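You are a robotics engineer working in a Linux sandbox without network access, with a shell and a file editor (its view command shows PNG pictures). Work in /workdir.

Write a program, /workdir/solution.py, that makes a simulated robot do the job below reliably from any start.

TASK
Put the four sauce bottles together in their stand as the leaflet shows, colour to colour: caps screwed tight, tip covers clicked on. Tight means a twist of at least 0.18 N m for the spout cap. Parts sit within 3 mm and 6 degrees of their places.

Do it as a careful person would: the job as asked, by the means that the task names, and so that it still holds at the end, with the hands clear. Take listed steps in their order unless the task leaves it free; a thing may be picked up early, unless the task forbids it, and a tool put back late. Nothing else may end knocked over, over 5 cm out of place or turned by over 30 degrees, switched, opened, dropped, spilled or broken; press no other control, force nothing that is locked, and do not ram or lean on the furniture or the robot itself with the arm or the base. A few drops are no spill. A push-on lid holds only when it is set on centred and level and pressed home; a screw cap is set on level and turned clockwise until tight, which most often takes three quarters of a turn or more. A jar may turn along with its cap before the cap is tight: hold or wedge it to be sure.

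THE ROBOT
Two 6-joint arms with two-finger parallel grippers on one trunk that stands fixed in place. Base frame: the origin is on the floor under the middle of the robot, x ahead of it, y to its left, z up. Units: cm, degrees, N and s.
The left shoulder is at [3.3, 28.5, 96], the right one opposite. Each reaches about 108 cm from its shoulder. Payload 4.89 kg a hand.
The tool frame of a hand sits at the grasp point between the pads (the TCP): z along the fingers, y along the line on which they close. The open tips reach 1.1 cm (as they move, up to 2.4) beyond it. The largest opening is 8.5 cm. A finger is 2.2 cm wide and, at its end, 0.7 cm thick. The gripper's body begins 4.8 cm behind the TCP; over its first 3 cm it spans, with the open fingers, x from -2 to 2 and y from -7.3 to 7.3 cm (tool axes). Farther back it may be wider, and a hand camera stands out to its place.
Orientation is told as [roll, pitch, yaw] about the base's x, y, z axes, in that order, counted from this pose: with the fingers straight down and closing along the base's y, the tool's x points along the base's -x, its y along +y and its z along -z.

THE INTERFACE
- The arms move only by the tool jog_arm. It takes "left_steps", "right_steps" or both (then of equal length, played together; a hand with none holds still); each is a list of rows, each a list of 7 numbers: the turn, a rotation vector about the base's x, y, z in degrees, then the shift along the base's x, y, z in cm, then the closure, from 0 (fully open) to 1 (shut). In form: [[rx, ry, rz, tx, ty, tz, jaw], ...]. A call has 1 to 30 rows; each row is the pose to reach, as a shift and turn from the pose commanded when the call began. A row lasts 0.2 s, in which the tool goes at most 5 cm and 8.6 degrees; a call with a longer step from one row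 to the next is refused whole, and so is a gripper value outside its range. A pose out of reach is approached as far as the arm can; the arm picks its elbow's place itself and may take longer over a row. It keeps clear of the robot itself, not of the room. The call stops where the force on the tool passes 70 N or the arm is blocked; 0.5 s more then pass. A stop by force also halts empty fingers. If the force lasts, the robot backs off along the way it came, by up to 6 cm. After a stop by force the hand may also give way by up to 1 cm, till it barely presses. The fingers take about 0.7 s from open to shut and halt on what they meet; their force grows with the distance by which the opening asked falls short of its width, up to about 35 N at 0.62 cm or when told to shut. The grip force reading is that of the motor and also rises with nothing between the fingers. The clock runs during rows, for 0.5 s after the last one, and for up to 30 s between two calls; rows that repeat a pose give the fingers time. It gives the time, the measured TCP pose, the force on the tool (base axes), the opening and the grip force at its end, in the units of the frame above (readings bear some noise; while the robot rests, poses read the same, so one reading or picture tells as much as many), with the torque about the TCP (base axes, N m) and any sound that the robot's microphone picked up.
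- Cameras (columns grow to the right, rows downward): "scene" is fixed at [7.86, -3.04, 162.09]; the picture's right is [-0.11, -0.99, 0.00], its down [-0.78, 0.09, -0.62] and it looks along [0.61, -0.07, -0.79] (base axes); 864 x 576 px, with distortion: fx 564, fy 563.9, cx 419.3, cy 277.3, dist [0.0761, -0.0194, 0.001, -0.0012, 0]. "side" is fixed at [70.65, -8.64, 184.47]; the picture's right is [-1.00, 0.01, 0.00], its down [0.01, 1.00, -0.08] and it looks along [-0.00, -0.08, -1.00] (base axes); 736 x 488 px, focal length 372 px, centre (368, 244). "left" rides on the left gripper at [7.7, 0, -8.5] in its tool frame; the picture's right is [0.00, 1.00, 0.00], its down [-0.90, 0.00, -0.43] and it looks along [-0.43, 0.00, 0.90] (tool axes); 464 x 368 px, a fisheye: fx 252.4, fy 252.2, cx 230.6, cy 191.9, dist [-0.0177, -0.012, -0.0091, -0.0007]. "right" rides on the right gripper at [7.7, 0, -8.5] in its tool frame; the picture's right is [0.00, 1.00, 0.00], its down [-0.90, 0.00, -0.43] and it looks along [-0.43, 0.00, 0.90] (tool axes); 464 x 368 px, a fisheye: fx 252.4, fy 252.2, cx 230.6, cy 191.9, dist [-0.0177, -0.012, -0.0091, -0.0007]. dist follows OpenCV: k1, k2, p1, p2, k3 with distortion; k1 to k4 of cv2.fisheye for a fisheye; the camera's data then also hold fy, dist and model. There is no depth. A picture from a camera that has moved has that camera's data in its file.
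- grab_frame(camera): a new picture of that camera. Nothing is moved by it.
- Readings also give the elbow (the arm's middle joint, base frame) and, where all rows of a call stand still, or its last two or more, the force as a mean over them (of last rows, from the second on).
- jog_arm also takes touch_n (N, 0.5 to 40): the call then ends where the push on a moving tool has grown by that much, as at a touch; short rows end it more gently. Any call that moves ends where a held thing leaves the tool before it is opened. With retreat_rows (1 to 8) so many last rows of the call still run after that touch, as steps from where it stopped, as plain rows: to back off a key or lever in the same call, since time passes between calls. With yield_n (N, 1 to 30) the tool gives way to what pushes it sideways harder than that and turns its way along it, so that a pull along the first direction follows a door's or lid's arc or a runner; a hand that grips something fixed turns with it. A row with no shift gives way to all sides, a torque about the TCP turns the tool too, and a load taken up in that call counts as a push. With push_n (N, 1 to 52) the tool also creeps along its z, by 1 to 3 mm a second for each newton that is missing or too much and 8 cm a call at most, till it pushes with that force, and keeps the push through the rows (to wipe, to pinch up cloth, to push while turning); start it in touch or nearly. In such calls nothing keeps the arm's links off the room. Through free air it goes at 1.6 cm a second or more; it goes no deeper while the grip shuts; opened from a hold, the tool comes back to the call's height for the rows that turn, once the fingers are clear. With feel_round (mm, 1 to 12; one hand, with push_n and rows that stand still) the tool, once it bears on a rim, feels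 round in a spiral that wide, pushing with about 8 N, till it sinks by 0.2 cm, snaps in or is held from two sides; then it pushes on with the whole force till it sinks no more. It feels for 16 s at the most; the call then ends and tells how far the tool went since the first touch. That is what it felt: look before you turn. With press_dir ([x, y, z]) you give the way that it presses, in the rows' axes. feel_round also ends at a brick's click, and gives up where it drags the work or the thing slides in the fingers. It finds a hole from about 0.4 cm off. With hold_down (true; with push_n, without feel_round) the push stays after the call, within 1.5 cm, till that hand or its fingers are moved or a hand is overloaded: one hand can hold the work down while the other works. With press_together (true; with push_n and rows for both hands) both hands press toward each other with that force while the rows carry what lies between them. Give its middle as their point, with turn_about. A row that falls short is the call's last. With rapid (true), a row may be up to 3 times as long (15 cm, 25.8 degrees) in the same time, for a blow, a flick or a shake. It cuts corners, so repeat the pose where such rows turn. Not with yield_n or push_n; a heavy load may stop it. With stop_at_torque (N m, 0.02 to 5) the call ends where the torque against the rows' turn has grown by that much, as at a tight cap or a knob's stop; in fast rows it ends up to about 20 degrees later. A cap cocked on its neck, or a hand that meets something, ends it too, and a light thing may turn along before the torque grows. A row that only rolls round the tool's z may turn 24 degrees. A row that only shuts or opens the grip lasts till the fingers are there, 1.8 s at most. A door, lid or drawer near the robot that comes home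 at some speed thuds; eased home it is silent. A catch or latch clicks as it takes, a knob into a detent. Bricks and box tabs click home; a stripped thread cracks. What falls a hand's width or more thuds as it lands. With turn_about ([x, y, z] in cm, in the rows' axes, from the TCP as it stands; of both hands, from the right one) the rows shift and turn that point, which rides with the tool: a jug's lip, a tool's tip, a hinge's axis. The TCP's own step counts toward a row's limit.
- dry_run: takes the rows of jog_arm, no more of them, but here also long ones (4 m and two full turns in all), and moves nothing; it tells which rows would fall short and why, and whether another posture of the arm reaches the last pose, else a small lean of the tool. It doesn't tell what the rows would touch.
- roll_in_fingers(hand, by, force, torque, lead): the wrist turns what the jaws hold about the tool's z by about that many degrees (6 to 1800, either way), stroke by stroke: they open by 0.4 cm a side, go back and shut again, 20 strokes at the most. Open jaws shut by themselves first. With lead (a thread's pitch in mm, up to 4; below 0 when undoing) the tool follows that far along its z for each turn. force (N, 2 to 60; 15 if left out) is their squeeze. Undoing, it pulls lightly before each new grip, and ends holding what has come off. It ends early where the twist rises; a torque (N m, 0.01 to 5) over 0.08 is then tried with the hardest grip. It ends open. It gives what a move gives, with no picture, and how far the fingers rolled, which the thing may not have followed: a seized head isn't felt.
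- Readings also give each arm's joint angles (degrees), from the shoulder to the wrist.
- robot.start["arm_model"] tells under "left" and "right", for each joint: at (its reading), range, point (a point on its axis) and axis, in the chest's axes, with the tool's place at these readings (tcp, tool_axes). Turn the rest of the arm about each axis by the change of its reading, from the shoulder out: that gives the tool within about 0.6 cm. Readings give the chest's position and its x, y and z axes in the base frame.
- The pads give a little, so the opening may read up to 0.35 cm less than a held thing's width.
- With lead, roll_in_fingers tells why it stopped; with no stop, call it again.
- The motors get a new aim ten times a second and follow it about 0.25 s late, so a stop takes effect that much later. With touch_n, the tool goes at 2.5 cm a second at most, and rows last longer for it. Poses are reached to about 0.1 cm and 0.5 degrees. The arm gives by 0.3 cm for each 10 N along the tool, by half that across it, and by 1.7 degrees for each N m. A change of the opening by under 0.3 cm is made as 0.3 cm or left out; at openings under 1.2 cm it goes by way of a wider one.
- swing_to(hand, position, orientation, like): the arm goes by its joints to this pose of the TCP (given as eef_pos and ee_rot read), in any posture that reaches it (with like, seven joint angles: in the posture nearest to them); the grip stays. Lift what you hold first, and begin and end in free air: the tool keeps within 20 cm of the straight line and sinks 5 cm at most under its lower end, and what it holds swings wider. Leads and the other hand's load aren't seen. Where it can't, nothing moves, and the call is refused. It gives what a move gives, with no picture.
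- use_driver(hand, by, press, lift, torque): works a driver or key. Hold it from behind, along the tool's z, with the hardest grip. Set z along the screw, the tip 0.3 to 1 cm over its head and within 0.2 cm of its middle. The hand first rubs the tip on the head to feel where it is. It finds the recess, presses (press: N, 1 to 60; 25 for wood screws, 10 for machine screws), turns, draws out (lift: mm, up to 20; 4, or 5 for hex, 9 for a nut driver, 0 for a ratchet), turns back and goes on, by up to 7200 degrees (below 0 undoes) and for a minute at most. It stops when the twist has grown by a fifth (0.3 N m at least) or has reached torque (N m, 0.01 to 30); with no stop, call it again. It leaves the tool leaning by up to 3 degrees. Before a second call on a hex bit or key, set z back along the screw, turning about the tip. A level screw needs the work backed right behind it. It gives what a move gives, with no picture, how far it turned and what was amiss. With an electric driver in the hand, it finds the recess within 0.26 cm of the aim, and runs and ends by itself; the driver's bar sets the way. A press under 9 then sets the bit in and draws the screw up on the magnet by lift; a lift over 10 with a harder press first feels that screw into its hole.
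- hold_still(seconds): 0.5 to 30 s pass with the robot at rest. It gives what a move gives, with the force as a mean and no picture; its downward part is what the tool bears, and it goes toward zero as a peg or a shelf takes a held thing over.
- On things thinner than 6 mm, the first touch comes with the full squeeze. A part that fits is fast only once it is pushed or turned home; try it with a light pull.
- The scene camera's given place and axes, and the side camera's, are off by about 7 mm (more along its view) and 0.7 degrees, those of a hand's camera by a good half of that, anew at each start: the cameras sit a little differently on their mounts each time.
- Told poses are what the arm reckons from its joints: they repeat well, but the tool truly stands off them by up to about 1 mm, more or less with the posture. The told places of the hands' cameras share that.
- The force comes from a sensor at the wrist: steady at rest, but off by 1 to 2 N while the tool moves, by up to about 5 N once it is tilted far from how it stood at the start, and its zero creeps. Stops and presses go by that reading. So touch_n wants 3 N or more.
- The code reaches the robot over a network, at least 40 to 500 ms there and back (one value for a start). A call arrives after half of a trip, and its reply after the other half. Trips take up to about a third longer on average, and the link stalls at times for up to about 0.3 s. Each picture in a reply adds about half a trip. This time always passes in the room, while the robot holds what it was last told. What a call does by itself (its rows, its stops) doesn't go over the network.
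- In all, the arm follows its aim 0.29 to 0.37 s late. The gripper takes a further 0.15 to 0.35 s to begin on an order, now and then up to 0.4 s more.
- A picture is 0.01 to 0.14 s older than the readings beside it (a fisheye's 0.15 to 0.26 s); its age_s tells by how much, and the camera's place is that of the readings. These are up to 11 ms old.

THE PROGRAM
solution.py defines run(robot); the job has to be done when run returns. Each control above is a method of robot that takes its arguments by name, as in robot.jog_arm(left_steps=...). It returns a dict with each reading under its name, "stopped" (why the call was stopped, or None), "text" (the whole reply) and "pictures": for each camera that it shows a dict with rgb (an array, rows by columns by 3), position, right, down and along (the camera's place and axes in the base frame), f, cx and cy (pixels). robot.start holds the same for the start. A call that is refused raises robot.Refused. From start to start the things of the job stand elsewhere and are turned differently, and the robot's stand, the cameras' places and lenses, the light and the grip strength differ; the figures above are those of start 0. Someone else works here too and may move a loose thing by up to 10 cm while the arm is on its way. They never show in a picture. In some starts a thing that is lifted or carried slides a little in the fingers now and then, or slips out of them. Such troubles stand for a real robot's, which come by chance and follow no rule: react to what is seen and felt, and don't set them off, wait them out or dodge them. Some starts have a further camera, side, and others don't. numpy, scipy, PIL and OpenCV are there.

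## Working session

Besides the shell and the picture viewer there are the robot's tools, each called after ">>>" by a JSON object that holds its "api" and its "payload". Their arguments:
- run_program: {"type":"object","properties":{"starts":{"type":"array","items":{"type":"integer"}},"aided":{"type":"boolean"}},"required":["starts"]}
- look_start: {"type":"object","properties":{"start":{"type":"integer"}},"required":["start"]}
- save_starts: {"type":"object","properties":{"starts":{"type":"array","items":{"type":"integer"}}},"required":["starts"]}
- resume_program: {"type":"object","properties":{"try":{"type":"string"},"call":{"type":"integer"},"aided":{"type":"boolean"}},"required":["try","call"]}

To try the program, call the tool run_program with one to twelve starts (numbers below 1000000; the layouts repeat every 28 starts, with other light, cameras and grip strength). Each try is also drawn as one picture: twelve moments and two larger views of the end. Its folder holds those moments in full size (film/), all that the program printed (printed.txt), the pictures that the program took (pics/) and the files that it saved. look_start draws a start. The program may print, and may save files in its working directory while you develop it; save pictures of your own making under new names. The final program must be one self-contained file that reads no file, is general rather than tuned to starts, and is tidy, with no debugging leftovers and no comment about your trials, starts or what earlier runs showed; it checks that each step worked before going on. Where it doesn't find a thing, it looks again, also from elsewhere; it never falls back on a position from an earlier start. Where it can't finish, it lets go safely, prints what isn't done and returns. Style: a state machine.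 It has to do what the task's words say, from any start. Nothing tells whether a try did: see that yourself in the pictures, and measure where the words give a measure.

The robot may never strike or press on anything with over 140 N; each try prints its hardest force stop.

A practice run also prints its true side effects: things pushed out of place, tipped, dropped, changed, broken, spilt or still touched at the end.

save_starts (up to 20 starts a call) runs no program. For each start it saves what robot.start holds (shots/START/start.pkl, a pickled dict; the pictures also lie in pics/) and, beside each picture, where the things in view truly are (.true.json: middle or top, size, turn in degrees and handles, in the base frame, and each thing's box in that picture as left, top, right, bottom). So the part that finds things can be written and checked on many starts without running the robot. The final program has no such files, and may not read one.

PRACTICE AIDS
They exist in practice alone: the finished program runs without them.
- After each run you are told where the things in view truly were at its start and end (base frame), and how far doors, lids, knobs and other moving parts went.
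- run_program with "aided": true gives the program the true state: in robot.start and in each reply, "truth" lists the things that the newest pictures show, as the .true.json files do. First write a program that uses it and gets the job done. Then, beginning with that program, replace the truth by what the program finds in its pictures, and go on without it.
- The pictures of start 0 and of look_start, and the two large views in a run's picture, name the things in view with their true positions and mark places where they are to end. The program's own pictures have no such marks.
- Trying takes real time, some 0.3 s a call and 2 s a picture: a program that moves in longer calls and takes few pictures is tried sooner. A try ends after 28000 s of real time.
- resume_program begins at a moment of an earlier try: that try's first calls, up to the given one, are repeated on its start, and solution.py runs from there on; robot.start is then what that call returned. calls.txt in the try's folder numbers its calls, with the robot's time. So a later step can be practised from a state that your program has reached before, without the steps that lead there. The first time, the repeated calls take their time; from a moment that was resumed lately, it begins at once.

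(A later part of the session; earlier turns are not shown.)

```bash
cd /workdir/dev && cat src/1_base* src/2_parts*
```

```text
"""Put four sauce bottles together in their stand, colour to colour.

The program is a state machine (class Job). It surveys the table with the hand cameras and then
works through the leaflet: bottles, neck seals, drip valves, spout caps, tightening, tip covers.
Each part is looked at right before it is taken, again in the hand, and once more in its place.

Units are cm, degrees, N and N m. Places are in the robot's base frame unless told otherwise.
"""
from collections import Counter, namedtuple
from contextlib import suppress
from functools import lru_cache, partial
from itertools import combinations, cycle, permutations, product
from math import acos, asin, atan2, cos, degrees, hypot, radians, sin, sqrt

import cv2
import numpy as np
from scipy.ndimage import map_coordinates
from scipy.optimize import differential_evolution, least_squares, linear_sum_assignment
from scipy.spatial.transform import Rotation

HANDS = ("right", "left")
UP = np.array([0.0, 0.0, 1.0])
FLAT = np.array([1.0, 1.0, 0.0])


class Setback(Exception):
    """A step did not work; it may be tried again after a fresh look."""


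# ---------------------------------------------------------------------------------- geometry

def norm(v):
    return np.linalg.norm(v, axis=-1)


def unit(v):
    v = np.asarray(v, float)
    return v / (norm(v)[..., None] + 1e-12)


def heading(azimuth):
    return np.array([cos(radians(azimuth)), sin(radians(azimuth)), 0.0])


def azimuth_of(v):
    return degrees(atan2(v[1], v[0]))


def angle_between(a, b):
    return degrees(acos(np.clip(unit(a) @ unit(b), -1, 1)))


def turn(vector):
    """The rotation matrix of a rotation vector in degrees."""
    return cv2.Rodrigues(np.radians(np.asarray(vector, float)))[0]


def turn_vector(matrix):
    return Rotation.from_matrix(matrix).as_rotvec(degrees=True)


def swing(a, b):
    """The shortest rotation vector that takes direction a to direction b."""
    return unit(np.cross(a, b)) * angle_between(a, b)


def across(axis):
    """Two unit vectors at right angles to an axis and to each other."""
    first = unit(np.cross(axis, UP if abs(axis[2]) < 0.9 else [1.0, 0.0, 0.0]))
    return first, np.cross(axis, first)


def at_height(point, z):
    return np.array([point[0], point[1], z], float)


def grid(*ranges):
    """All points of a lattice, one per row."""
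    return np.stack(np.meshgrid(*ranges, indexing="ij"), -1).reshape(-1, len(ranges))


def span(half, step):
    return np.arange(-round(half / step), round(half / step) + 1) * step


def box_distance(offset, half):
    """The signed distance to a box, of points given from its middle along its axes."""
    excess = np.abs(offset) - half
    return norm(np.maximum(excess, 0)) + np.minimum(excess.max(-1), 0)


class Frame:
    """An origin with two level axes, u and v."""

    def __init__(self, origin, yaw):
        self.origin, self.yaw = np.asarray(origin, float), yaw
        self.u, self.v = heading(yaw), heading(yaw + 90)
        self.axes = np.array([self.u, self.v, UP])

    def point(self, local):
        return self.origin + np.asarray(local, float) @ self.axes

    def local(self, points):
        return (points - self.origin) @ self.axes.T


# --------------------------------------------------------------------------------- the robot

FINGERS_DOWN = np.diag([-1.0, 1.0, -1.0])
FULL_OPENING = 8.53
PAD_HALF_WIDTH = 1.1
ARM_BASE = {"right": np.array([6.0, -42.0, 96.0]), "left": np.array([6.0, 42.0, 96.0])}
UPPER_ARM, FOREARM, WRIST_SIDE, WRIST_STEP, WRIST_TO_TCP = 42.5, 39.2, 13.4, 10.0, 24.2
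JOINT_RANGE = np.array([[-165, 165], [-90, 107], [14, 159], [-61, 268], [20, 160], [-171, 171]])
CAMERA_PLACE = np.array([7.7, 0.0, -8.5])
CAMERA_AXES = Rotation.from_matrix(np.array([[0, 1, 0], [-0.902, 0, -0.4316], [-0.4316, 0, 0.902]]).T).as_matrix()

Posture = namedtuple("Posture", "joints balls")


class Pose(namedtuple("Pose", "position rotation")):
    def shifted(self, offset):
        return Pose(self.position + offset, self.rotation)

    def turned(self, vector, about):
        return Pose(about + turn(vector) @ (self.position - about), turn(vector) @ self.rotation)

    def gap(self, other):
        """The distance and the angle to another pose."""
        return norm(other.position - self.position), norm(turn_vector(other.rotation @ self.rotation.T))

    @property
    def lean(self):
        return angle_between(self.rotation[:, 2], -UP)

    @property
    def eye(self):
        return self.position + self.rotation @ CAMERA_PLACE


def aim(yaw, lean=0.0, toward=0.0):
    """A tool orientation: fingers down and turned by yaw, then leant toward an azimuth."""
    return turn(np.cross(heading(toward), UP) * lean) @ turn(UP * yaw) @ FINGERS_DOWN


def plumb(rotation):
    """The nearest tool orientation with the fingers straight down."""
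    return turn(swing(rotation[:, 2], -UP)) @ rotation


def reach_of_tips(opening):
    """How far the finger tips stand beyond the TCP at an opening."""
    return sqrt(5.75 ** 2 - (opening / 2 - 0.55) ** 2) - 3.3


def posture(hand, position, rotation, nearest=False):
    """The joint angles of a pose and balls that fill the arm; out of reach that is None, or the nearest posture."""
    side = 1 if hand == "right" else -1
    base, forward = ARM_BASE[hand], rotation[:, 2]
    wrist = position - WRIST_TO_TCP * forward - base
    radius = hypot(wrist[0], wrist[1])
    if radius < 25 and not nearest:
        return None
    pan = atan2(wrist[1], wrist[0]) - side * asin(WRIST_SIDE / radius)
    out, lateral = np.array([cos(pan), sin(pan), 0]), np.array([-sin(pan), cos(pan), 0])
    pitch = atan2(-(forward @ out), -forward[2])
    step = cos(pitch) * out - sin(pitch) * UP
    inner = wrist - WRIST_STEP * step
    ahead, above = inner @ out, inner[2]
    bend = (ahead ** 2 + above ** 2 - UPPER_ARM ** 2 - FOREARM ** 2) / (2 * UPPER_ARM * FOREARM)
    elbow = acos(max(-1.0, min(bend, 1.0)))
    lift = atan2(ahead, above) - atan2(FOREARM * sin(elbow), UPPER_ARM + FOREARM * cos(elbow))
    joints = np.degrees([side * pan, lift, elbow, lift + elbow - pitch, acos(side * forward @ lateral),
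                         atan2(side * step @ rotation[:, 1], -step @ rotation[:, 0])])
    if nearest:
        joints = np.clip(joints, *(JOINT_RANGE + [0.01, -0.01]).T)
    elif (joints < JOINT_RANGE[:, 0]).any() or (joints > JOINT_RANGE[:, 1]).any():
        return None
    end = ahead * out + above * UP
    knee = UPPER_ARM * (sin(lift) * out + cos(lift) * UP)
    centres = [wrist - 5 * step, inner, inner - 3 * step, (inner + end) / 2, end - 3 * side * lateral,
               end, end + (knee - end) / 6, end + (knee - end) / 3]
    return Posture(joints, np.c_[base + np.array(centres), np.full(len(centres), 4.8)])


def pose_of(hand, joints):
    """The pose that joint angles give."""
    side = 1 if hand == "right" else -1
    lift, elbow, fold, tilt, roll = np.radians(joints[1:])
    out, lateral, pitch = heading(side * joints[0]), heading(side * joints[0] + 90), lift + elbow - fold
    step = cos(pitch) * out - sin(pitch) * UP
    forward = side * cos(tilt) * lateral - sin(tilt) * (sin(pitch) * out + cos(pitch) * UP)
    x_axis = -cos(roll) * step - side * sin(roll) * np.cross(forward, step)
    wrist = sum(length * (sin(angle) * out + cos(angle) * UP) for length, angle in ((UPPER_ARM, lift),
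                                                                                  (FOREARM, lift + elbow)))
    wrist += ARM_BASE[hand] + side * WRIST_SIDE * lateral + WRIST_STEP * step
    return Pose(wrist + WRIST_TO_TCP * forward, np.array([x_axis, np.cross(forward, x_axis), forward]).T)


@lru_cache(maxsize=64)
def hand_balls(opening):
    """Balls (x, y, z, radius) in the tool frame that outline the hand at an opening."""
    inner, tip = opening / 2, reach_of_tips(opening)
    finger = [(x, inner + y, tip - back, 0.0) for x in (-PAD_HALF_WIDTH, 0, PAD_HALF_WIDTH)
              for y, back in ((0, 0), (0.7, 0), (0, 1.2), (1.3, 0.65), (0, 2.4), (1.3, 1.8), (1.3, 3))]
    for x in (-0.8, 0.8):
        finger += [(x, inner + 1.0, tip - 4.9, 1.0), (x, (inner + 2.3) / 2, tip / 2 - 6.5, 1.1)]
        for share in (0, 0.33, 0.67, 1):
            finger.append((x * 0.8, (1 - share) * (inner + 2.45) + share * 6.3,
                           (1 - share) * (tip - 5.1) - share * 8.4, 0.8))
    finger += [(0, 1.2, -6.5, 1.8), (0, 3.2, -8.7, 1.8)]
    body = [(0, 0, z, 4.1) for z in (-13, -16, -19, -22, -25, -27)]
    body += [(0, 0, -9, 2.2), (2.6, 0, -11.3, 1.3), (5.2, 0, -11.5, 1.0), (8.1, 0, -10, 1.9),
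             (-4.3, 0.7, -9.7, 1.8), (-4.3, -0.7, -9.7, 1.8), (-4.2, 0, -11.3, 2.0)]
    return np.array(finger + [(x, -y, z, r) for x, y, z, r in finger] + body)


def placed(balls, position, rotation):
    """Balls of the tool frame in the base frame."""
    return np.c_[position + balls[:, :3] @ rotation.T, balls[:, 3]]


# --------------------------------------------------------------------------------- the parts

class Shape:
    """A solid of revolution, given by its outline as (radius, height) corners."""

    STEP, BORDER = 0.04, 1.0

    def __init__(self, outline):
        self.outline = np.array(outline, float)
        self.radius, self.height = self.outline.max(0)
        self.size = hypot(self.radius, self.height / 2)
        radii = np.arange(0, self.radius + self.BORDER, self.STEP)
        heights = np.arange(-self.BORDER, self.height + self.BORDER, self.STEP)
        closed = self.outline
        if closed[0, 0] == 0:
            closed = np.vstack([closed[1:-1], closed[-2:0:-1] * [-1, 1]])
        closed = closed.astype(np.float32)
        self.field = np.array([[-cv2.pointPolygonTest(closed, (r, h), True) for h in heights] for r in radii])
        self.limit = np.array([[0, -self.BORDER], [radii[-1], heights[-1]]])

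    def distance(self, radius, height):
        """The signed distance to the surface."""
        r, h = np.minimum(radius, self.limit[1, 0]), np.clip(height, *self.limit[:, 1])
        inside = map_coordinates(self.field, [r / self.STEP, (h + self.BORDER) / self.STEP], order=1, mode="nearest")
        return inside + np.hypot(radius - r, height - h)


BOTTLE_RADIUS, BOTTLE_HEIGHT, SHOULDER, NECK_RADIUS, MOUTH_RADIUS = 2.5, 13.0, 11.2, 1.7, 1.45
LABEL_BAND = (5.7, 9.7)
SEAL_RADIUS, SEAL_CORD, SEAL_OFFSET = 2.05, 0.25, 1.88  # the last: from its middle to that of a grip on its cord
SHAPES = {
    "bottle": Shape([(0, 0), (BOTTLE_RADIUS, 0), (BOTTLE_RADIUS, SHOULDER), (NECK_RADIUS, SHOULDER),
                     (NECK_RADIUS, BOTTLE_HEIGHT), (0, BOTTLE_HEIGHT)]),
    "seal": Shape([(SEAL_RADIUS + SEAL_CORD * cos(a), SEAL_CORD + SEAL_CORD * sin(a))
                   for a in np.radians(np.arange(0, 360, 45))]),
    "valve": Shape([(0, 0), (1.42, 0), (1.42, 0.6), (1.75, 0.6), (1.75, 0.85), (0.6, 0.85), (0.6, 1.7),
                    (0.33, 1.95), (0, 1.95)]),
    "cap": Shape([(0, 0), (2.21, 0), (2.21, 2.2), (1.6, 2.74), (1.22, 2.74), (0.57, 4.6), (0.33, 4.6), (0.33, 5.4),
                  (0, 5.5)]),
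    "cover": Shape([(0, 0), (0.66, 0), (0.66, 1.48), (0.47, 1.8), (0, 1.8)]),
}
SHAPES["head"] = Shape([(0, 0), (SEAL_RADIUS + 0.1, 0), (SEAL_RADIUS + SEAL_CORD, SEAL_CORD),
                        *(SHAPES["cap"].outline[1:] + [0, 2 * SEAL_CORD])])  # a cap with the seal under it
SAUCES = ("brown", "yellow", "red", "green")
SEATS = {"bottle": 0.0, "seal": 11.2, "valve": 12.35, "cap": 11.7, "cover": 16.3}  # bases over the cup's floor

TABLE_TOP, TABLE_DEPTH = 72.0, 76.0
TRAY_FLOOR, TRAY_RIM, RIB_TOP, RIB_HALF = 72.6, 73.5, 73.4, (1.4, 2.8)
RIM_INSET, RIM_HALF_WIDTH = 0.35, 0.5
STAND_HALF, CUP_FLOOR, CUP_RIM, CUP_RADII = np.array([14.4, 5.0, 2.4]), 73.0, 76.8, (2.65, 2.9)
CUPS = np.array([[u, 0.7, 0.0] for u in (-10.65, -3.55, 3.55, 10.65)])
STAND_LABELS = np.array([[u, -4.16, 2.2] for u in (-10.59, -3.53, 3.53, 10.59)])
LABEL_HALF, LABEL_LEAN = (3.28, 1.0), 18.0
LEAFLET_WIDTH, LEAFLET_LENGTH, LEAFLET_LEAN, LEAFLET_FOOT = 42.0, 30.0, 25.0, 20.0


def colour_of(kind, sauce):
    return {"seal": "black", "valve": "blue"}.get(kind, sauce)


class Part:
    """A part with its middle and its axis, which points up once the part is in its place."""

    def __init__(self, kind, colour, middle, axis=UP):
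        self.kind, self.colour, self.shape = kind, colour, SHAPES[kind]
        self.middle, self.axis = np.array(middle, float), unit(axis)

    def __str__(self):
        return f"{self.colour} {self.kind}"

    def moved(self, middle, axis=None):
        return Part(self.kind, self.colour, middle, self.axis if axis is None else axis)

    def carried(self, position, rotation):
        """The part that is given in a tool's frame, in the base frame."""
        return self.moved(position + rotation @ self.middle, rotation @ self.axis)

    def relative_to(self, position, rotation):
        return self.moved(rotation.T @ (self.middle - position), rotation.T @ self.axis)

    def point(self, height):
        """The point on the axis at a height over the part's own base."""
        return self.middle + self.axis * (height - self.shape.height / 2)

    @property
    def top(self):
        return self.point(self.shape.height)

    @property
    def tilt(self):
        return angle_between(self.axis, UP)

    @property
    def lowest(self):
        radii, heights = self.shape.outline.T
        slope = sqrt(max(0.0, 1 - self.axis[2] ** 2))
        return self.point(0)[2] + (heights * self.axis[2] - radii * slope).min()

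    def resting_on(self, floor):
        return self.moved(self.middle + UP * (floor - self.lowest))

    def distance(self, points):
        offset = points - self.point(0)
        height = offset @ self.axis
        return self.shape.distance(np.sqrt(np.maximum((offset ** 2).sum(-1) - height ** 2, 0)), height)

    def miss(self, origin, rays):
        """By how much each ray passes the part's coloured surface; below zero where it meets it."""
        if self.kind == "bottle":
            return self.miss_label(origin, rays)
        along = (rays @ (self.middle - origin))[:, None]
        for count, half in ((21, self.shape.size), (9, self.shape.size / 10)):
            along = along + np.linspace(-half, half, count)
            distance = self.distance(origin + along[..., None] * rays[:, None])
            along = np.take_along_axis(along, distance.argmin(1)[:, None], 1)
        return distance.min(1)

    def miss_label(self, origin, rays):
        offset, rise = origin - self.point(np.mean(LABEL_BAND)), rays @ self.axis
        sideways = rays - rise[:, None] * self.axis
        slope = norm(sideways) + 1e-9
        nearest = -(sideways @ offset) / slope ** 2
        radius = norm(offset - (offset @ self.axis) * self.axis + nearest[:, None] * sideways)
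        entry = nearest - np.sqrt(np.maximum(BOTTLE_RADIUS ** 2 - radius ** 2, 0.05)) / slope
        beyond = (np.abs(offset @ self.axis + entry * rise) - np.ptp(LABEL_BAND) / 2) * slope
        return np.maximum(radius - BOTTLE_RADIUS + 0.07, beyond)

    def circles(self, rings, count):
        """Points on circles round the axis, each circle given as (radius, height)."""
        first, second = across(self.axis)
        angles = np.linspace(0, 2 * np.pi, count, endpoint=False)[:, None]
        return np.array([self.point(h) + r * (first * np.cos(angles) + second * np.sin(angles)) for r, h in rings])

    def balls(self):
        """Points on the outline, as balls without a radius."""
        rings = [(r, h) for r, h in self.shape.outline if r > 0]
        if self.kind == "bottle":
            rings += [(self.shape.radius, h) for h in (2.5, 5, 7.5)]
        return np.pad(self.circles(rings, 8).reshape(-1, 3), ((0, 0), (0, 1)))


class Room:
    """What is known of the table and of the things on it."""

    def __init__(self):
        self.table = None
        self.table_width = None
        self.stand = None
        self.order = None
        self.leaflet = None
        self.trays = []
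        self.ribs = []
        self.loose = []
        self.fitted = {}
        self.failed_grasps = []

    @property
    def parts(self):
        return self.loose + list(self.fitted.values())

    def cup(self, colour):
        return at_height(self.stand.point(CUPS[self.order.index(colour)]), CUP_FLOOR)

    def seat(self, kind, sauce):
        """A part as it sits once it is fitted."""
        bottle = self.fitted.get(("bottle", sauce))
        foot = at_height(bottle.middle, CUP_FLOOR) if bottle else self.cup(sauce)
        return Part(kind, colour_of(kind, sauce), foot + UP * (SEATS[kind] + SHAPES[kind].height / 2))

    def over_cup(self, part, sauce, within=1.5):
        return bool(norm((part.middle - self.cup(sauce)) * FLAT) < within)

    def stack(self, sauce):
        return [part for (_, name), part in self.fitted.items() if name == sauce]

    def move_stand(self, stand):
        """Take over a new place of the stand; what stands in it has gone along if it has really moved."""
        if self.stand and norm(stand.point(CUPS) - self.stand.point(CUPS)).max() > 0.25:
            for part in self.fitted.values():
                part.middle = stand.point(self.stand.local(part.middle))
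        self.stand = stand

    def move_stack(self, sauce, point):
        for part in self.stack(sauce):
            part.middle = at_height(point, part.middle[2])

    def floor_under(self, points):
        on_tray = sum((np.abs(frame.local(points)[..., :2]) < half).all(-1) for frame, half in self.trays)
        return TABLE_TOP + (TRAY_FLOOR - TABLE_TOP) * (on_tray > 0)

    def inside_table(self, points):
        """How far points lie inside the table's outline."""
        half = np.array([self.table_width, TABLE_DEPTH]) / 2
        return -box_distance(self.table.local(points)[..., :2] - half, half)

    def to_walls(self, points):
        local = self.table.local(points)
        return np.minimum(self.table_width - local[..., 0], TABLE_DEPTH - local[..., 1])

    def to_leaflet(self, points):
        u, v, z = np.moveaxis(self.leaflet.local(points), -1, 0)
        lean = radians(LEAFLET_LEAN)
        excess = np.stack([np.abs(u) - LEAFLET_WIDTH / 2, np.maximum(z * sin(lean) - v * cos(lean), v - LEAFLET_FOOT),
                           z - LEAFLET_LENGTH * cos(lean)], -1)
        return norm(np.maximum(excess, 0)) + np.minimum(excess.max(-1), 0)

    def to_stand(self, points):
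        local = self.stand.local(points)
        return np.minimum(box_distance(local - [0, 0, 1.6], [*STAND_HALF[:2], 1.6]),
                          box_distance(local - [0, CUPS[0, 1], STAND_HALF[2]], [13.6, CUP_RADII[1], STAND_HALF[2]]))

    def to_ground(self, points):
        """The distance to the table top, the trays and their ribs."""
        height = points[..., 2]
        nearest = height - TABLE_TOP
        for frame, half in self.trays:
            outside = box_distance(frame.local(points)[..., :2], half)
            for beside, top in ((outside, TRAY_FLOOR), (np.abs(outside + RIM_INSET) - RIM_HALF_WIDTH, TRAY_RIM)):
                over = height - top
                nearest = np.minimum(nearest, np.hypot(np.maximum(beside, 0), np.maximum(over, 0))
                                     + np.minimum(np.maximum(beside, over), 0))
        for frame in self.ribs:
            nearest = np.minimum(nearest, box_distance(frame.local(points), [*RIB_HALF, RIB_TOP - TABLE_TOP - 0.1]))
        return nearest

    def to_steps(self, points):
        """The level distance to the table's edge, the trays' rims and the ribs."""
        nearest = [self.inside_table(points)]
        nearest += [np.abs(box_distance(frame.local(points)[..., :2], half) + RIM_INSET) - RIM_HALF_WIDTH
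                    for frame, half in self.trays]
        nearest += [box_distance(frame.local(points)[..., :2], RIB_HALF) for frame in self.ribs]
        return np.min(nearest, 0)

    def to_things(self, points, skip=()):
        """The distance to walls, leaflet, stand and parts, less a margin for what is known only roughly."""
        nearest = np.minimum(np.minimum(self.to_walls(points), self.to_leaflet(points)) - 0.4, self.to_stand(points))
        for part in self.parts:
            near = norm(points - part.middle) < part.shape.size + 8
            if part not in skip and near.any():
                nearest[near] = np.minimum(nearest[near], part.distance(points[near]))
        return nearest

    def hides(self, eye, point, skip=()):
        """Whether the leaflet, the stand or a bottle with its parts is in the line of sight to a point."""
        small = [part for part in self.loose if part.kind != "bottle"]
        line = np.linspace(eye, point + unit(eye - point), 80)
        return bool((np.minimum(self.to_things(line, [*skip, *small]), 9)[self.to_walls(line) > 1] < 0.3).any())
```

```bash
cd /workdir/dev && cat src/8_job*
```

```text
# ------------------------------------------------------------------------------------ the job

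# For the look over the table: x, y, yaw and lean of each hand, high over everything.
SURVEY = {"left": ((44, 24, 45, 0), (58, 28, 10, 0), (62, 6, 0, 0)),
          "right": ((52, -10, 45, 0), (70, -16, 45, 0), (76, -36, 10, 0), (86, -22, -10, 20))}
SURVEY_HEIGHT, SURVEY_SHIFTS = 107.0, ((0, 0), (-7, 0), (-3, 5), (-10, 3))
CLOSE_LOOK = ((1, 0, 8), (-0.5, 0, 14), (-2, 0, 20))
WIDE_LOOK = ((0, 0, 18), (0, 0, 24), (0, 0, 12))
GOES_ON = {"seal": "bottle", "valve": "bottle", "cap": "valve", "cover": "cap"}
# Over the part's final place: where it meets the rim if it is off centre, and below what it has gone in.
ENTRY = {"bottle": (3.8, 0.6), "seal": (2.0, 2.3), "valve": (0.65, 0.35), "cap": (1.45, 1.1), "cover": (0.95, 0.55)}
NUDGES = [np.zeros(3)] + [radius * heading(first + angle) for radius, first in ((0.19, 0), (0.33, 30))
                          for angle in (0, 120, 240, 60, 180, 300)]
THREAD_TURN, THREAD_DROP = 1180.0, 0.6
LOOSE_TORQUE, TIGHT_TORQUE = 0.09, 0.32
MOST_SETBACKS, MOST_LOOKS = 8, 16


class Job:
    """The state machine: each state is a method that returns the next state."""

    def __init__(self, robot):
        self.link, self.room = Link(robot), Room()
        self.arms = right, left = [Arm(self.link, hand, self.room) for hand in HANDS]
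        right.other, left.other = left, right
        self.tight, self.abandoned = set(), set()
        self.setbacks, self.looks, self.survey_shifts = Counter(), Counter(), cycle(SURVEY_SHIFTS)
        self.kind = self.sauce = self.part = self.arm = self.grasp = self.close_looks = self.teamwork = None

    def run(self):
        state = self.survey
        while state:
            try:
                state = state()
            except Setback as setback:
                print(f"Setback in {state.__name__}: {setback}.")
                self.setbacks[self.step] += 1
                state = self.recover if self.setbacks[self.step] < MOST_SETBACKS else self.give_up

    @property
    def step(self):
        return self.kind, self.sauce

    @property
    def seat(self):
        return self.room.seat(*self.step)

    def steps_left(self):
        """What is still to be done, in the leaflet's order."""
        done = set(self.room.fitted) | {("twist", sauce) for sauce in self.tight}
        steps = product(("bottle", "seal", "valve", "cap", "twist", "cover"), self.room.order or SAUCES)
        return [step for step in steps if step not in done]

    def next_step(self):
        """Choose what to do next; a step that keeps failing lets the others of its kind go first."""
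        steps = [(kind, sauce) for kind, sauce in self.steps_left() if sauce not in self.abandoned]
        if not steps:
            return self.finish
        self.kind, self.sauce = min(steps, key=lambda step: (step[0] != steps[0][0], self.setbacks[step] // 2))
        self.part = self.grasp = None
        return self.hold_bottle if self.kind == "twist" else self.find_part

    # ---- looking

    def look_over_table(self):
        """Pictures of the whole table, each time from other places."""
        views, shift = [], np.array([*next(self.survey_shifts), SURVEY_HEIGHT])
        for arm in self.arms[::-1]:
            arm.other.park()
            pictures, poses = [], []
            for x, y, yaw, lean in SURVEY[arm.hand]:
                arm.travel(Pose(shift + [x, y, 0], aim(yaw, lean, yaw)), FULL_OPENING)
                pictures.append(arm.picture())
                poses.append(arm.pose)
            if arm.lens is None:
                arm.lens = Lens(pictures[0])
                arm.lens.calibrate(pictures, poses)
            views += [View(picture, arm.lens, FULL_OPENING) for picture in pictures]
        return views

    def survey(self):
        """Find the stand, what surrounds it, and all parts."""
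        room = self.room
        for arm in self.arms:
            if arm.pose.position[2] < SURVEY_HEIGHT:
                arm.back_off(np.array([-3, 0, SURVEY_HEIGHT + 3 - arm.pose.position[2]]))
        views = self.look_over_table()
        found = find_stand(views)
        if found is None:
            raise Setback("the stand is not in view")
        room.table, room.table_width = find_table(views, found[0])
        room.leaflet = find_leaflet(views, room.table, room.table_width)
        room.trays = find_trays(views, room)
        room.stand, room.order = found
        for kind in SEATS:
            for colour, count in Counter(colour_of(kind, sauce) for sauce in SAUCES).items():
                room.loose += detect(views, room, kind, colour, count)
        room.ribs = [Frame(at_height(part.middle, TABLE_TOP), room.table.yaw)
                     for part in room.loose if part.kind == "seal"]
        return self.next_step

    def locate_stand(self, arm):
        """Find the stand anew, from several places in front of it."""
        room, views = self.room, []
        for along in (0, 9, -9):
            point = room.stand.point([along, 0, 7])
            views.append(arm.look_at(point, ((0, 0, 22), (0, 0, 28)), room.parts, -room.stand.v))
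            found = find_stand(views, room.order)
            if found:
                room.move_stand(found[0])
                return
        raise Setback("the stand is not in view")

    def find_part(self):
        """Choose a part for this step and have a close look at it; after trouble, from two new sides."""
        room, colour = self.room, colour_of(*self.step)
        self.looks[self.step] += 1
        if self.looks[self.step] > MOST_LOOKS:
            return self.give_up
        parts = [part for part in room.loose if (part.kind, part.colour) == (self.kind, colour)]
        parts = ([part for part in parts if room.over_cup(part, self.sauce)]
                 or [part for part in parts if part.lowest < CUP_RIM])
        if not parts:
            return self.search
        plans = [(plan_grasp(self.arms, part, self.sauce), part) for part in parts]
        grasp, self.part = min(plans, key=lambda plan: plan[0].cost if plan[0] else np.inf)
        arm = grasp.arm if grasp else min(self.arms, key=lambda arm: norm(self.part.middle - ARM_BASE[arm.hand]))
        arm.other.park()
        point = self.part.top if self.kind == "bottle" and self.part.tilt < 10 else self.part.middle
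        skip = [self.part] + room.stack(self.sauce) * room.over_cup(self.part, self.sauce)
        side = heading(137 * self.looks[self.step])
        sides = (side, -side) if self.setbacks[self.step] or self.looks[self.step] > 3 else (None,)
        self.close_looks = [arm.look_at(point, CLOSE_LOOK, skip, side) for side in sides]
        if not self.update_part(self.close_looks):
            return self.search
        if self.kind == "seal" and room.over_cup(self.part, self.sauce):
            room.loose.remove(self.part)
            self.arm, room.fitted[self.step] = arm, self.seat
            return self.push_seal
        self.plan(self.arms)
        return self.pick_up

    def update_part(self, views):
        """Take over where pictures show the part; tells whether they do."""
        seen = refit(self.part, views, self.room)
        self.room.loose.remove(self.part)
        if seen:
            self.part = seen
            self.room.loose.append(seen)
        return seen is not None

    def search(self):
        """Look for a part that is missing: round its last place, then all over the table."""
        room, colour = self.room, colour_of(*self.step)

        def look(place, side=None):
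            arm = min(self.arms, key=lambda arm: norm(place - ARM_BASE[arm.hand]) + 15 * (arm.hand == "left"))
            with suppress(Setback):
                arm.other.park()
                return [arm.look_at(place, WIDE_LOOK, side=side)]
            return []

        def lookouts():
            if self.part:
                place = at_height(self.part.middle, TABLE_TOP + (SHOULDER if self.kind == "bottle" else 0))
                yield look(place, -room.stand.v) + look(place, room.stand.u)
            yield self.look_over_table()
            for u, v in product((-12, 12), (-9, 9)):
                yield look(room.stand.point([u, v, 0]))

        for views in lookouts():
            found = views and detect(views, room, self.kind, colour, 1)
            if found:
                room.loose += found
                return self.find_part
        self.looks[self.step] += 4
        raise Setback(f"the {colour} {self.kind} is nowhere to be seen")

    # ---- taking and bringing

    def plan(self, arms):
        self.grasp = plan_grasp(arms, self.part, self.sauce)
        if self.grasp is None:
            raise Setback(f"there is no way to take the {self.part}")
        self.arm = self.grasp.arm
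        return self.grasp

    def pick_up(self):
        """Go to the part, see that it is still there, and take it."""
        arm = self.arm
        arm.other.park()
        arm.travel(self.grasp.approach, self.grasp.hold.opening)
        view, before = arm.look(), self.part
        in_place = self.kind != "seal" and coverage(before, [view]) > 0.8
        if not in_place and not self.update_part([view]):
            return self.search
        if norm(self.part.middle - before.middle) > 0.8 or not self.update_part([view, *self.close_looks]):
            raise Setback(f"the {before} has moved")
        grasp = self.plan([arm])
        if np.greater(arm.pose.gap(grasp.approach), (1.0, 6)).any():
            arm.travel(grasp.approach, grasp.hold.opening)
        if arm.opening != grasp.hold.opening:
            arm.grip(grasp.hold.opening)
        arm.settle(grasp.approach)
        if not arm.glide(grasp.pose):
            raise Setback(f"the fingers met something on their way to the {self.part}")
        if grasp.hold.depth < 0:
            arm.feel_down(0.7, step=0.06)
        else:
            arm.settle(grasp.pose)
        arm.grip(0.0)
        if abs(arm.width - grasp.hold.width) > (0.8 if grasp.hold.use == "move" else 0.3):
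            raise Setback(f"the fingers have closed to {arm.width} cm on the {self.part}")
        self.room.loose.remove(self.part)
        off_plan = (grasp.pose.position - arm.pose.position) @ arm.pose.rotation * [1, 0, 1]
        arm.held, arm.held_width = grasp.held.moved(grasp.held.middle + off_plan), arm.width
        arm.withdraw()
        return self.bring if grasp.purpose == "fit" else self.set_aside

    def set_aside(self):
        """Set the held part down where it can be taken better."""
        arm, hold, moving = self.arm, self.grasp.hold, self.grasp.purpose == "move"
        rotation = drop_rotation(self.grasp.pose.rotation, arm.held, self.grasp.purpose)
        drop = (moving and plan_drop(arm, arm.held, hold, rotation, self.part, self.sauce, True)
                or plan_drop(arm, arm.held, hold, rotation, self.part, self.sauce, False))
        if drop is None:
            raise Setback(f"there is no free spot for the {self.part}")
        arm.travel(drop.pose.shifted(UP * APPROACH))
        if not arm.feel_down(APPROACH - 1.2, step=0.5):
            arm.feel_down(2.2, step=0.15)
        self.part = drop.part
        self.room.loose.append(drop.part)
        arm.release(hold.opening)
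        arm.withdraw()
        return self.find_part

    def bring(self):
        """Carry the part over its seat and see exactly where both are."""
        arm, stand_found = self.arm, False
        for _ in range(5):
            rotation = plan_fitting(arm, arm.held, self.sauce)
            if rotation is None:
                return self.set_aside
            held, seat = arm.held, self.seat
            arm.travel(hover_over(held, rotation, seat, LABEL_BACKDROP))
            view = arm.look()
            self.see_load(view)
            if norm(arm.held.middle - held.middle) > 0.5 or angle_between(arm.held.axis, held.axis) > 8:
                continue
            if self.kind == "cover":
                arm.travel(hover_over(arm.held, rotation, seat))
                view = arm.look()
            if not self.see_seat(view, stand_found):
                self.locate_stand(arm)
                stand_found = True
            elif norm(self.seat.middle - seat.middle) < 0.8:
                return self.set_on
        raise Setback(f"the {self.part} and its seat do not keep their places")

    def see_load(self, view):
        """Take over how a picture shows the part between the fingers."""
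        arm = self.arm
        load = refit_held(arm.load, view, arm.pose.rotation)
        if load is None:
            raise Setback(f"the {arm.held} is not seen between the fingers")
        arm.held = load.relative_to(*arm.pose)

    def see_seat(self, view, stand_found):
        """Take over where a picture shows what the part goes on; tells whether the seat's place is known now."""
        room = self.room
        if self.kind == "bottle":
            stand = refine_stand([view], room.stand)
            cover = label_cover([view], stand.point(LABEL_SPOTS))[range(4), [SAUCES.index(name) for name in room.order]]
            if cover.sum() > 1.7:
                room.move_stand(stand)
            return cover.sum() > 1.7 or stand_found
        point = locate_fitted(room.fitted[GOES_ON[self.kind], self.sauce], view)
        if point is None or norm((point - self.seat.middle) * FLAT) > 0.5 and not stand_found:
            return False
        sight, shift = unit(point - view.origin) * FLAT, (point - self.seat.middle) * FLAT
        if self.kind == "cover" and norm(shift) < 0.5:  # a view from the side tells little about distance
            point = point - sight * (sight @ shift)
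        room.move_stack(self.sauce, point)
        return True

    # ---- fitting

    def set_on(self):
        """Lower the part into its seat; where it meets a rim, try right beside."""
        arm, seat = self.arm, self.seat
        rim, inside = ENTRY[self.kind]
        rotation = upright(arm.pose.rotation, arm.held)
        home = Pose(seat.middle - rotation @ arm.held.middle, rotation)
        self.link.sounds.clear()
        arm.settle(Pose(at_height(home.position, arm.pose.position[2]), rotation))
        for nudge in NUDGES:
            arm.settle(home.shifted(nudge + UP * (rim + 0.45)))
            arm.feel_down(rim + 0.8, step=0.2 if self.kind == "bottle" else 0.12)
            if arm.load.middle[2] - seat.middle[2] < inside:
                self.room.fitted[self.step] = seat
                if self.kind != "seal":
                    self.room.move_stack(self.sauce, arm.load.middle)
                return {"cap": self.run_down, "cover": self.click_on}.get(self.kind, self.let_go)
            arm.back_off(UP * 0.5)
        raise Setback(f"the {self.part} does not go into its seat")

    def let_go(self):
        self.arm.release(self.grasp.hold.opening)
        if self.kind == "seal":
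            self.arm.back_off(UP * 2.0)
            return self.push_seal
        self.arm.withdraw()
        return self.check_fit

    def push_seal(self):
        """Push the seal down the neck to the shoulder, with the finger tips on either side."""
        arm, seal = self.arm, self.seat
        arm.opening = 2 * NECK_RADIUS + 0.3
        home = Pose(seal.top + UP * reach_of_tips(arm.opening), plumb(arm.pose.rotation))
        for yaw in (0, 60, -60):
            pose = home.turned(UP * yaw, seal.middle)
            above = pose.shifted(UP * 2.6)
            if arm.clearance([pose, above], arm.opening, skip=self.room.stack(self.sauce)).min() < 0:
                continue
            if np.greater(arm.pose.gap(above), (4, 25)).any():
                arm.travel(above.shifted(UP))
            arm.settle(above)
            for force in (18, 30, 40):
                arm.feel_down(arm.pose.position[2] - home.position[2] + 0.04 * force, step=0.2, force=force)
                excess = arm.pose.position[2] - home.position[2]
                if excess < 0.1:
                    break
            arm.back_off(UP * 6.0)
            if excess < 0.2:
                return self.check_fit
        raise Setback("the seal does not go down to the shoulder")

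    def run_down(self):
        """Screw the cap down to its stop, stroke by stroke, pushing lightly so that the thread takes."""
        arm, hold, cap = self.arm, self.grasp.hold, self.seat
        regrip = cap.point(hold.height + 0.3) + UP * (reach_of_tips(hold.width) - hold.depth)
        arm.held, turned, sunk = None, 0.0, 0.0
        for stroke in range(12):
            angle, height = min(arm.room_to_turn(cap.middle, -1), max(THREAD_TURN - turned, 150)), arm.pose.position[2]
            arm.twist(-angle, cap.middle, push_n=12 if stroke < 6 else 20)
            turned, sunk = turned + angle, sunk + height - arm.pose.position[2]
            arm.grip(hold.opening - 0.3)
            if turned > THREAD_TURN - 30 and sunk > THREAD_DROP:
                arm.back_off(UP * 6.0)
                return self.check_fit
            arm.shift(UP * 0.7)
            arm.twist(min(arm.room_to_turn(cap.middle, 1), max(THREAD_TURN - turned, 150)), cap.middle)
            arm.settle(Pose(regrip, plumb(arm.pose.rotation)))
            arm.grip(0.0)
            if abs(arm.width - hold.width) > 0.3:
                break
        raise Setback("the cap does not go down its thread")

    def click_on(self):
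        """Let go of the cover and press it home with the shut finger tips."""
        arm = self.arm
        arm.feel_down(0.4, step=0.1, force=7)
        arm.release(self.grasp.hold.opening)
        arm.withdraw()
        home = over_cover(arm.pose.rotation, self.seat)
        arm.travel(home.shifted(UP * 3.0), 0.0)
        arm.settle(home.shifted(UP * 1.0))
        touched = arm.feel_down(1.5)
        for force in (26, 38, 52) if touched else ():
            if not self.link.heard("snap"):
                arm.jog([(np.zeros(3), np.zeros(3))] * 10, push_n=force)
        excess = arm.pose.position[2] - home.position[2]
        arm.back_off(UP * 5.0)
        if not touched or not self.link.heard("snap") and abs(excess) > 0.25:
            raise Setback("the cover has not clicked on")
        return self.check_fit

    def check_fit(self):
        """See that the part sits in its place, from further sides if need be."""
        arm, room = self.arm, self.room
        part = room.fitted[self.step]
        arm.grip(6.0)
        for side in (None, -room.stand.v, room.stand.u):
            view = arm.look() if side is None else arm.look_at(part.top, CLOSE_LOOK, room.stack(self.sauce), side)
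            point = locate_fitted(part, view)
            if point is not None and norm((point - part.middle) * FLAT) < 0.5:
                return self.next_step
        raise Setback(f"the {part} is not seen in its place")

    # ---- tightening

    def hold_bottle(self):
        """Bring both hands to a bottle, see that it is where it was, and take it by its body."""
        for _ in range(3):
            plan = self.teamwork = plan_tightening(self.arms, self.sauce)
            if plan is None:
                raise Setback("the hands cannot both get at the bottle")
            plan.twister.park()
            plan.holder.travel(plan.before, BODY_OPENING)
            plan.twister.travel(plan.above, HOLDS["cap"][0].opening)
            cap = self.room.fitted["cap", self.sauce]
            point = locate_fitted(cap, plan.twister.look())
            if point is not None and norm((point - cap.middle) * FLAT) < 0.45:
                if not plan.holder.glide(plan.body):
                    raise Setback("the fingers met something on their way to the bottle")
                plan.holder.grip(BODY_GRIP)
                return self.tighten
            if point is None:
                plan.twister.park()
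                self.locate_stand(plan.holder)
            else:
                self.room.move_stack(self.sauce, point)
        raise Setback(f"the {self.sauce} cap is not seen in its place")

    def tighten(self):
        """Twist the cap of the held bottle until it is tight."""
        plan, axis = self.teamwork, self.room.seat("cap", self.sauce).middle
        twister = plan.twister
        if not twister.glide(plan.skirt):
            raise Setback("the fingers met something on their way to the cap")
        for _ in range(20):
            torque = self.twist_cap(twister, axis)
            twister.grip(HOLDS["cap"][0].opening)
            if torque >= TIGHT_TORQUE:
                print(f"The {self.sauce} cap is tight at {torque:.2f} N m.")
                self.tight.add(self.sauce)
                twister.back_off(UP * 6.0)
                plan.holder.grip(BODY_OPENING)
                plan.holder.back_off(plan.before.position - plan.body.position)
                return self.next_step
            if torque > 2 * LOOSE_TORQUE:  # the cap is at its stop, but the bottle turns along
                plan.holder.grip(0.0)
            twister.twist(turn_vector(plan.skirt.rotation @ twister.pose.rotation.T)[2], axis)
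            twister.settle(plan.skirt)
        raise Setback("the cap does not get tight")

    def twist_cap(self, arm, axis):
        """One stroke on a cap, in small steps wherever it may be at its stop; gives its second highest torque."""
        start, idle, small_steps, torques = arm.pose, arm.torque_about(axis), 4, [0.0, 0.0]
        arm.grip(0.0)
        if abs(arm.width - HOLDS["cap"][0].width) > 0.3:
            raise Setback("the fingers have missed the cap")
        while sorted(torques)[-2] < TIGHT_TORQUE and len(torques) < 45:
            left = STROKE - start.gap(arm.pose)[1]
            if small_steps and left > -12:
                arm.twist(-1.0 if torques[-1] > TIGHT_TORQUE else -2.0, axis)
                small_steps -= 1
            elif left > 4 and arm.twist(-left, axis, step=3.0, stop_at_torque=LOOSE_TORQUE):
                small_steps = 6
            else:
                break
            torques.append(arm.torque_about(axis) - idle)
            small_steps = max(small_steps, 3 * (torques[-1] > LOOSE_TORQUE))
        return sorted(torques)[-2]

    # ---- setbacks and endings

    def recover(self):
        """Get the hands empty and clear, so that the step can begin anew."""
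        room = self.room
        if self.grasp:
            room.failed_grasps.append((self.grasp.hold, self.grasp.pose))
        unseated = room.fitted.pop(self.step, None)
        for arm in self.arms:
            if arm.held and arm.still_holds():
                arm.back_off(UP * 3.0)
                return self.set_aside
        lost = next((arm.load for arm in self.arms if arm.held), None)
        self.clear_hands()
        if unseated or lost and room.over_cup(lost, self.sauce, 6.0):
            room.loose.append(self.seat)
        elif lost:
            self.part = lost
            return self.search
        return self.next_step if room.stand else self.survey

    def clear_hands(self):
        for arm in sorted(self.arms, key=lambda arm: -arm.pose.position[2]):
            arm.held = None
            if arm.pose.position[2] < 100:
                arm.grip(min(arm.width + 1.2, FULL_OPENING))
                arm.withdraw()

    def give_up(self):
        """Leave this bottle unfinished: put down what is held, and go on with the others."""
        self.abandoned.add(self.sauce)
        for arm in self.arms:
            with suppress(Setback):
                if arm.held and arm.still_holds():
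                    self.set_aside()
            with suppress(Setback):
                if arm.held:
                    arm.feel_down(arm.load.lowest - TABLE_TOP + 1, step=1.0)
        with suppress(Setback):
            self.clear_hands()
        return self.next_step if self.room.stand else self.finish

    def finish(self):
        for arm in self.arms:
            with suppress(Setback):
                arm.park()
        names = {"twist": "tightening of the cap"}
        left = [f"{names.get(kind, kind)} ({sauce})" for kind, sauce in self.steps_left()]
        print("Not done: " + ", ".join(left) + "." if left else "All four bottles are put together.")


def run(robot):
    Job(robot).run()
```

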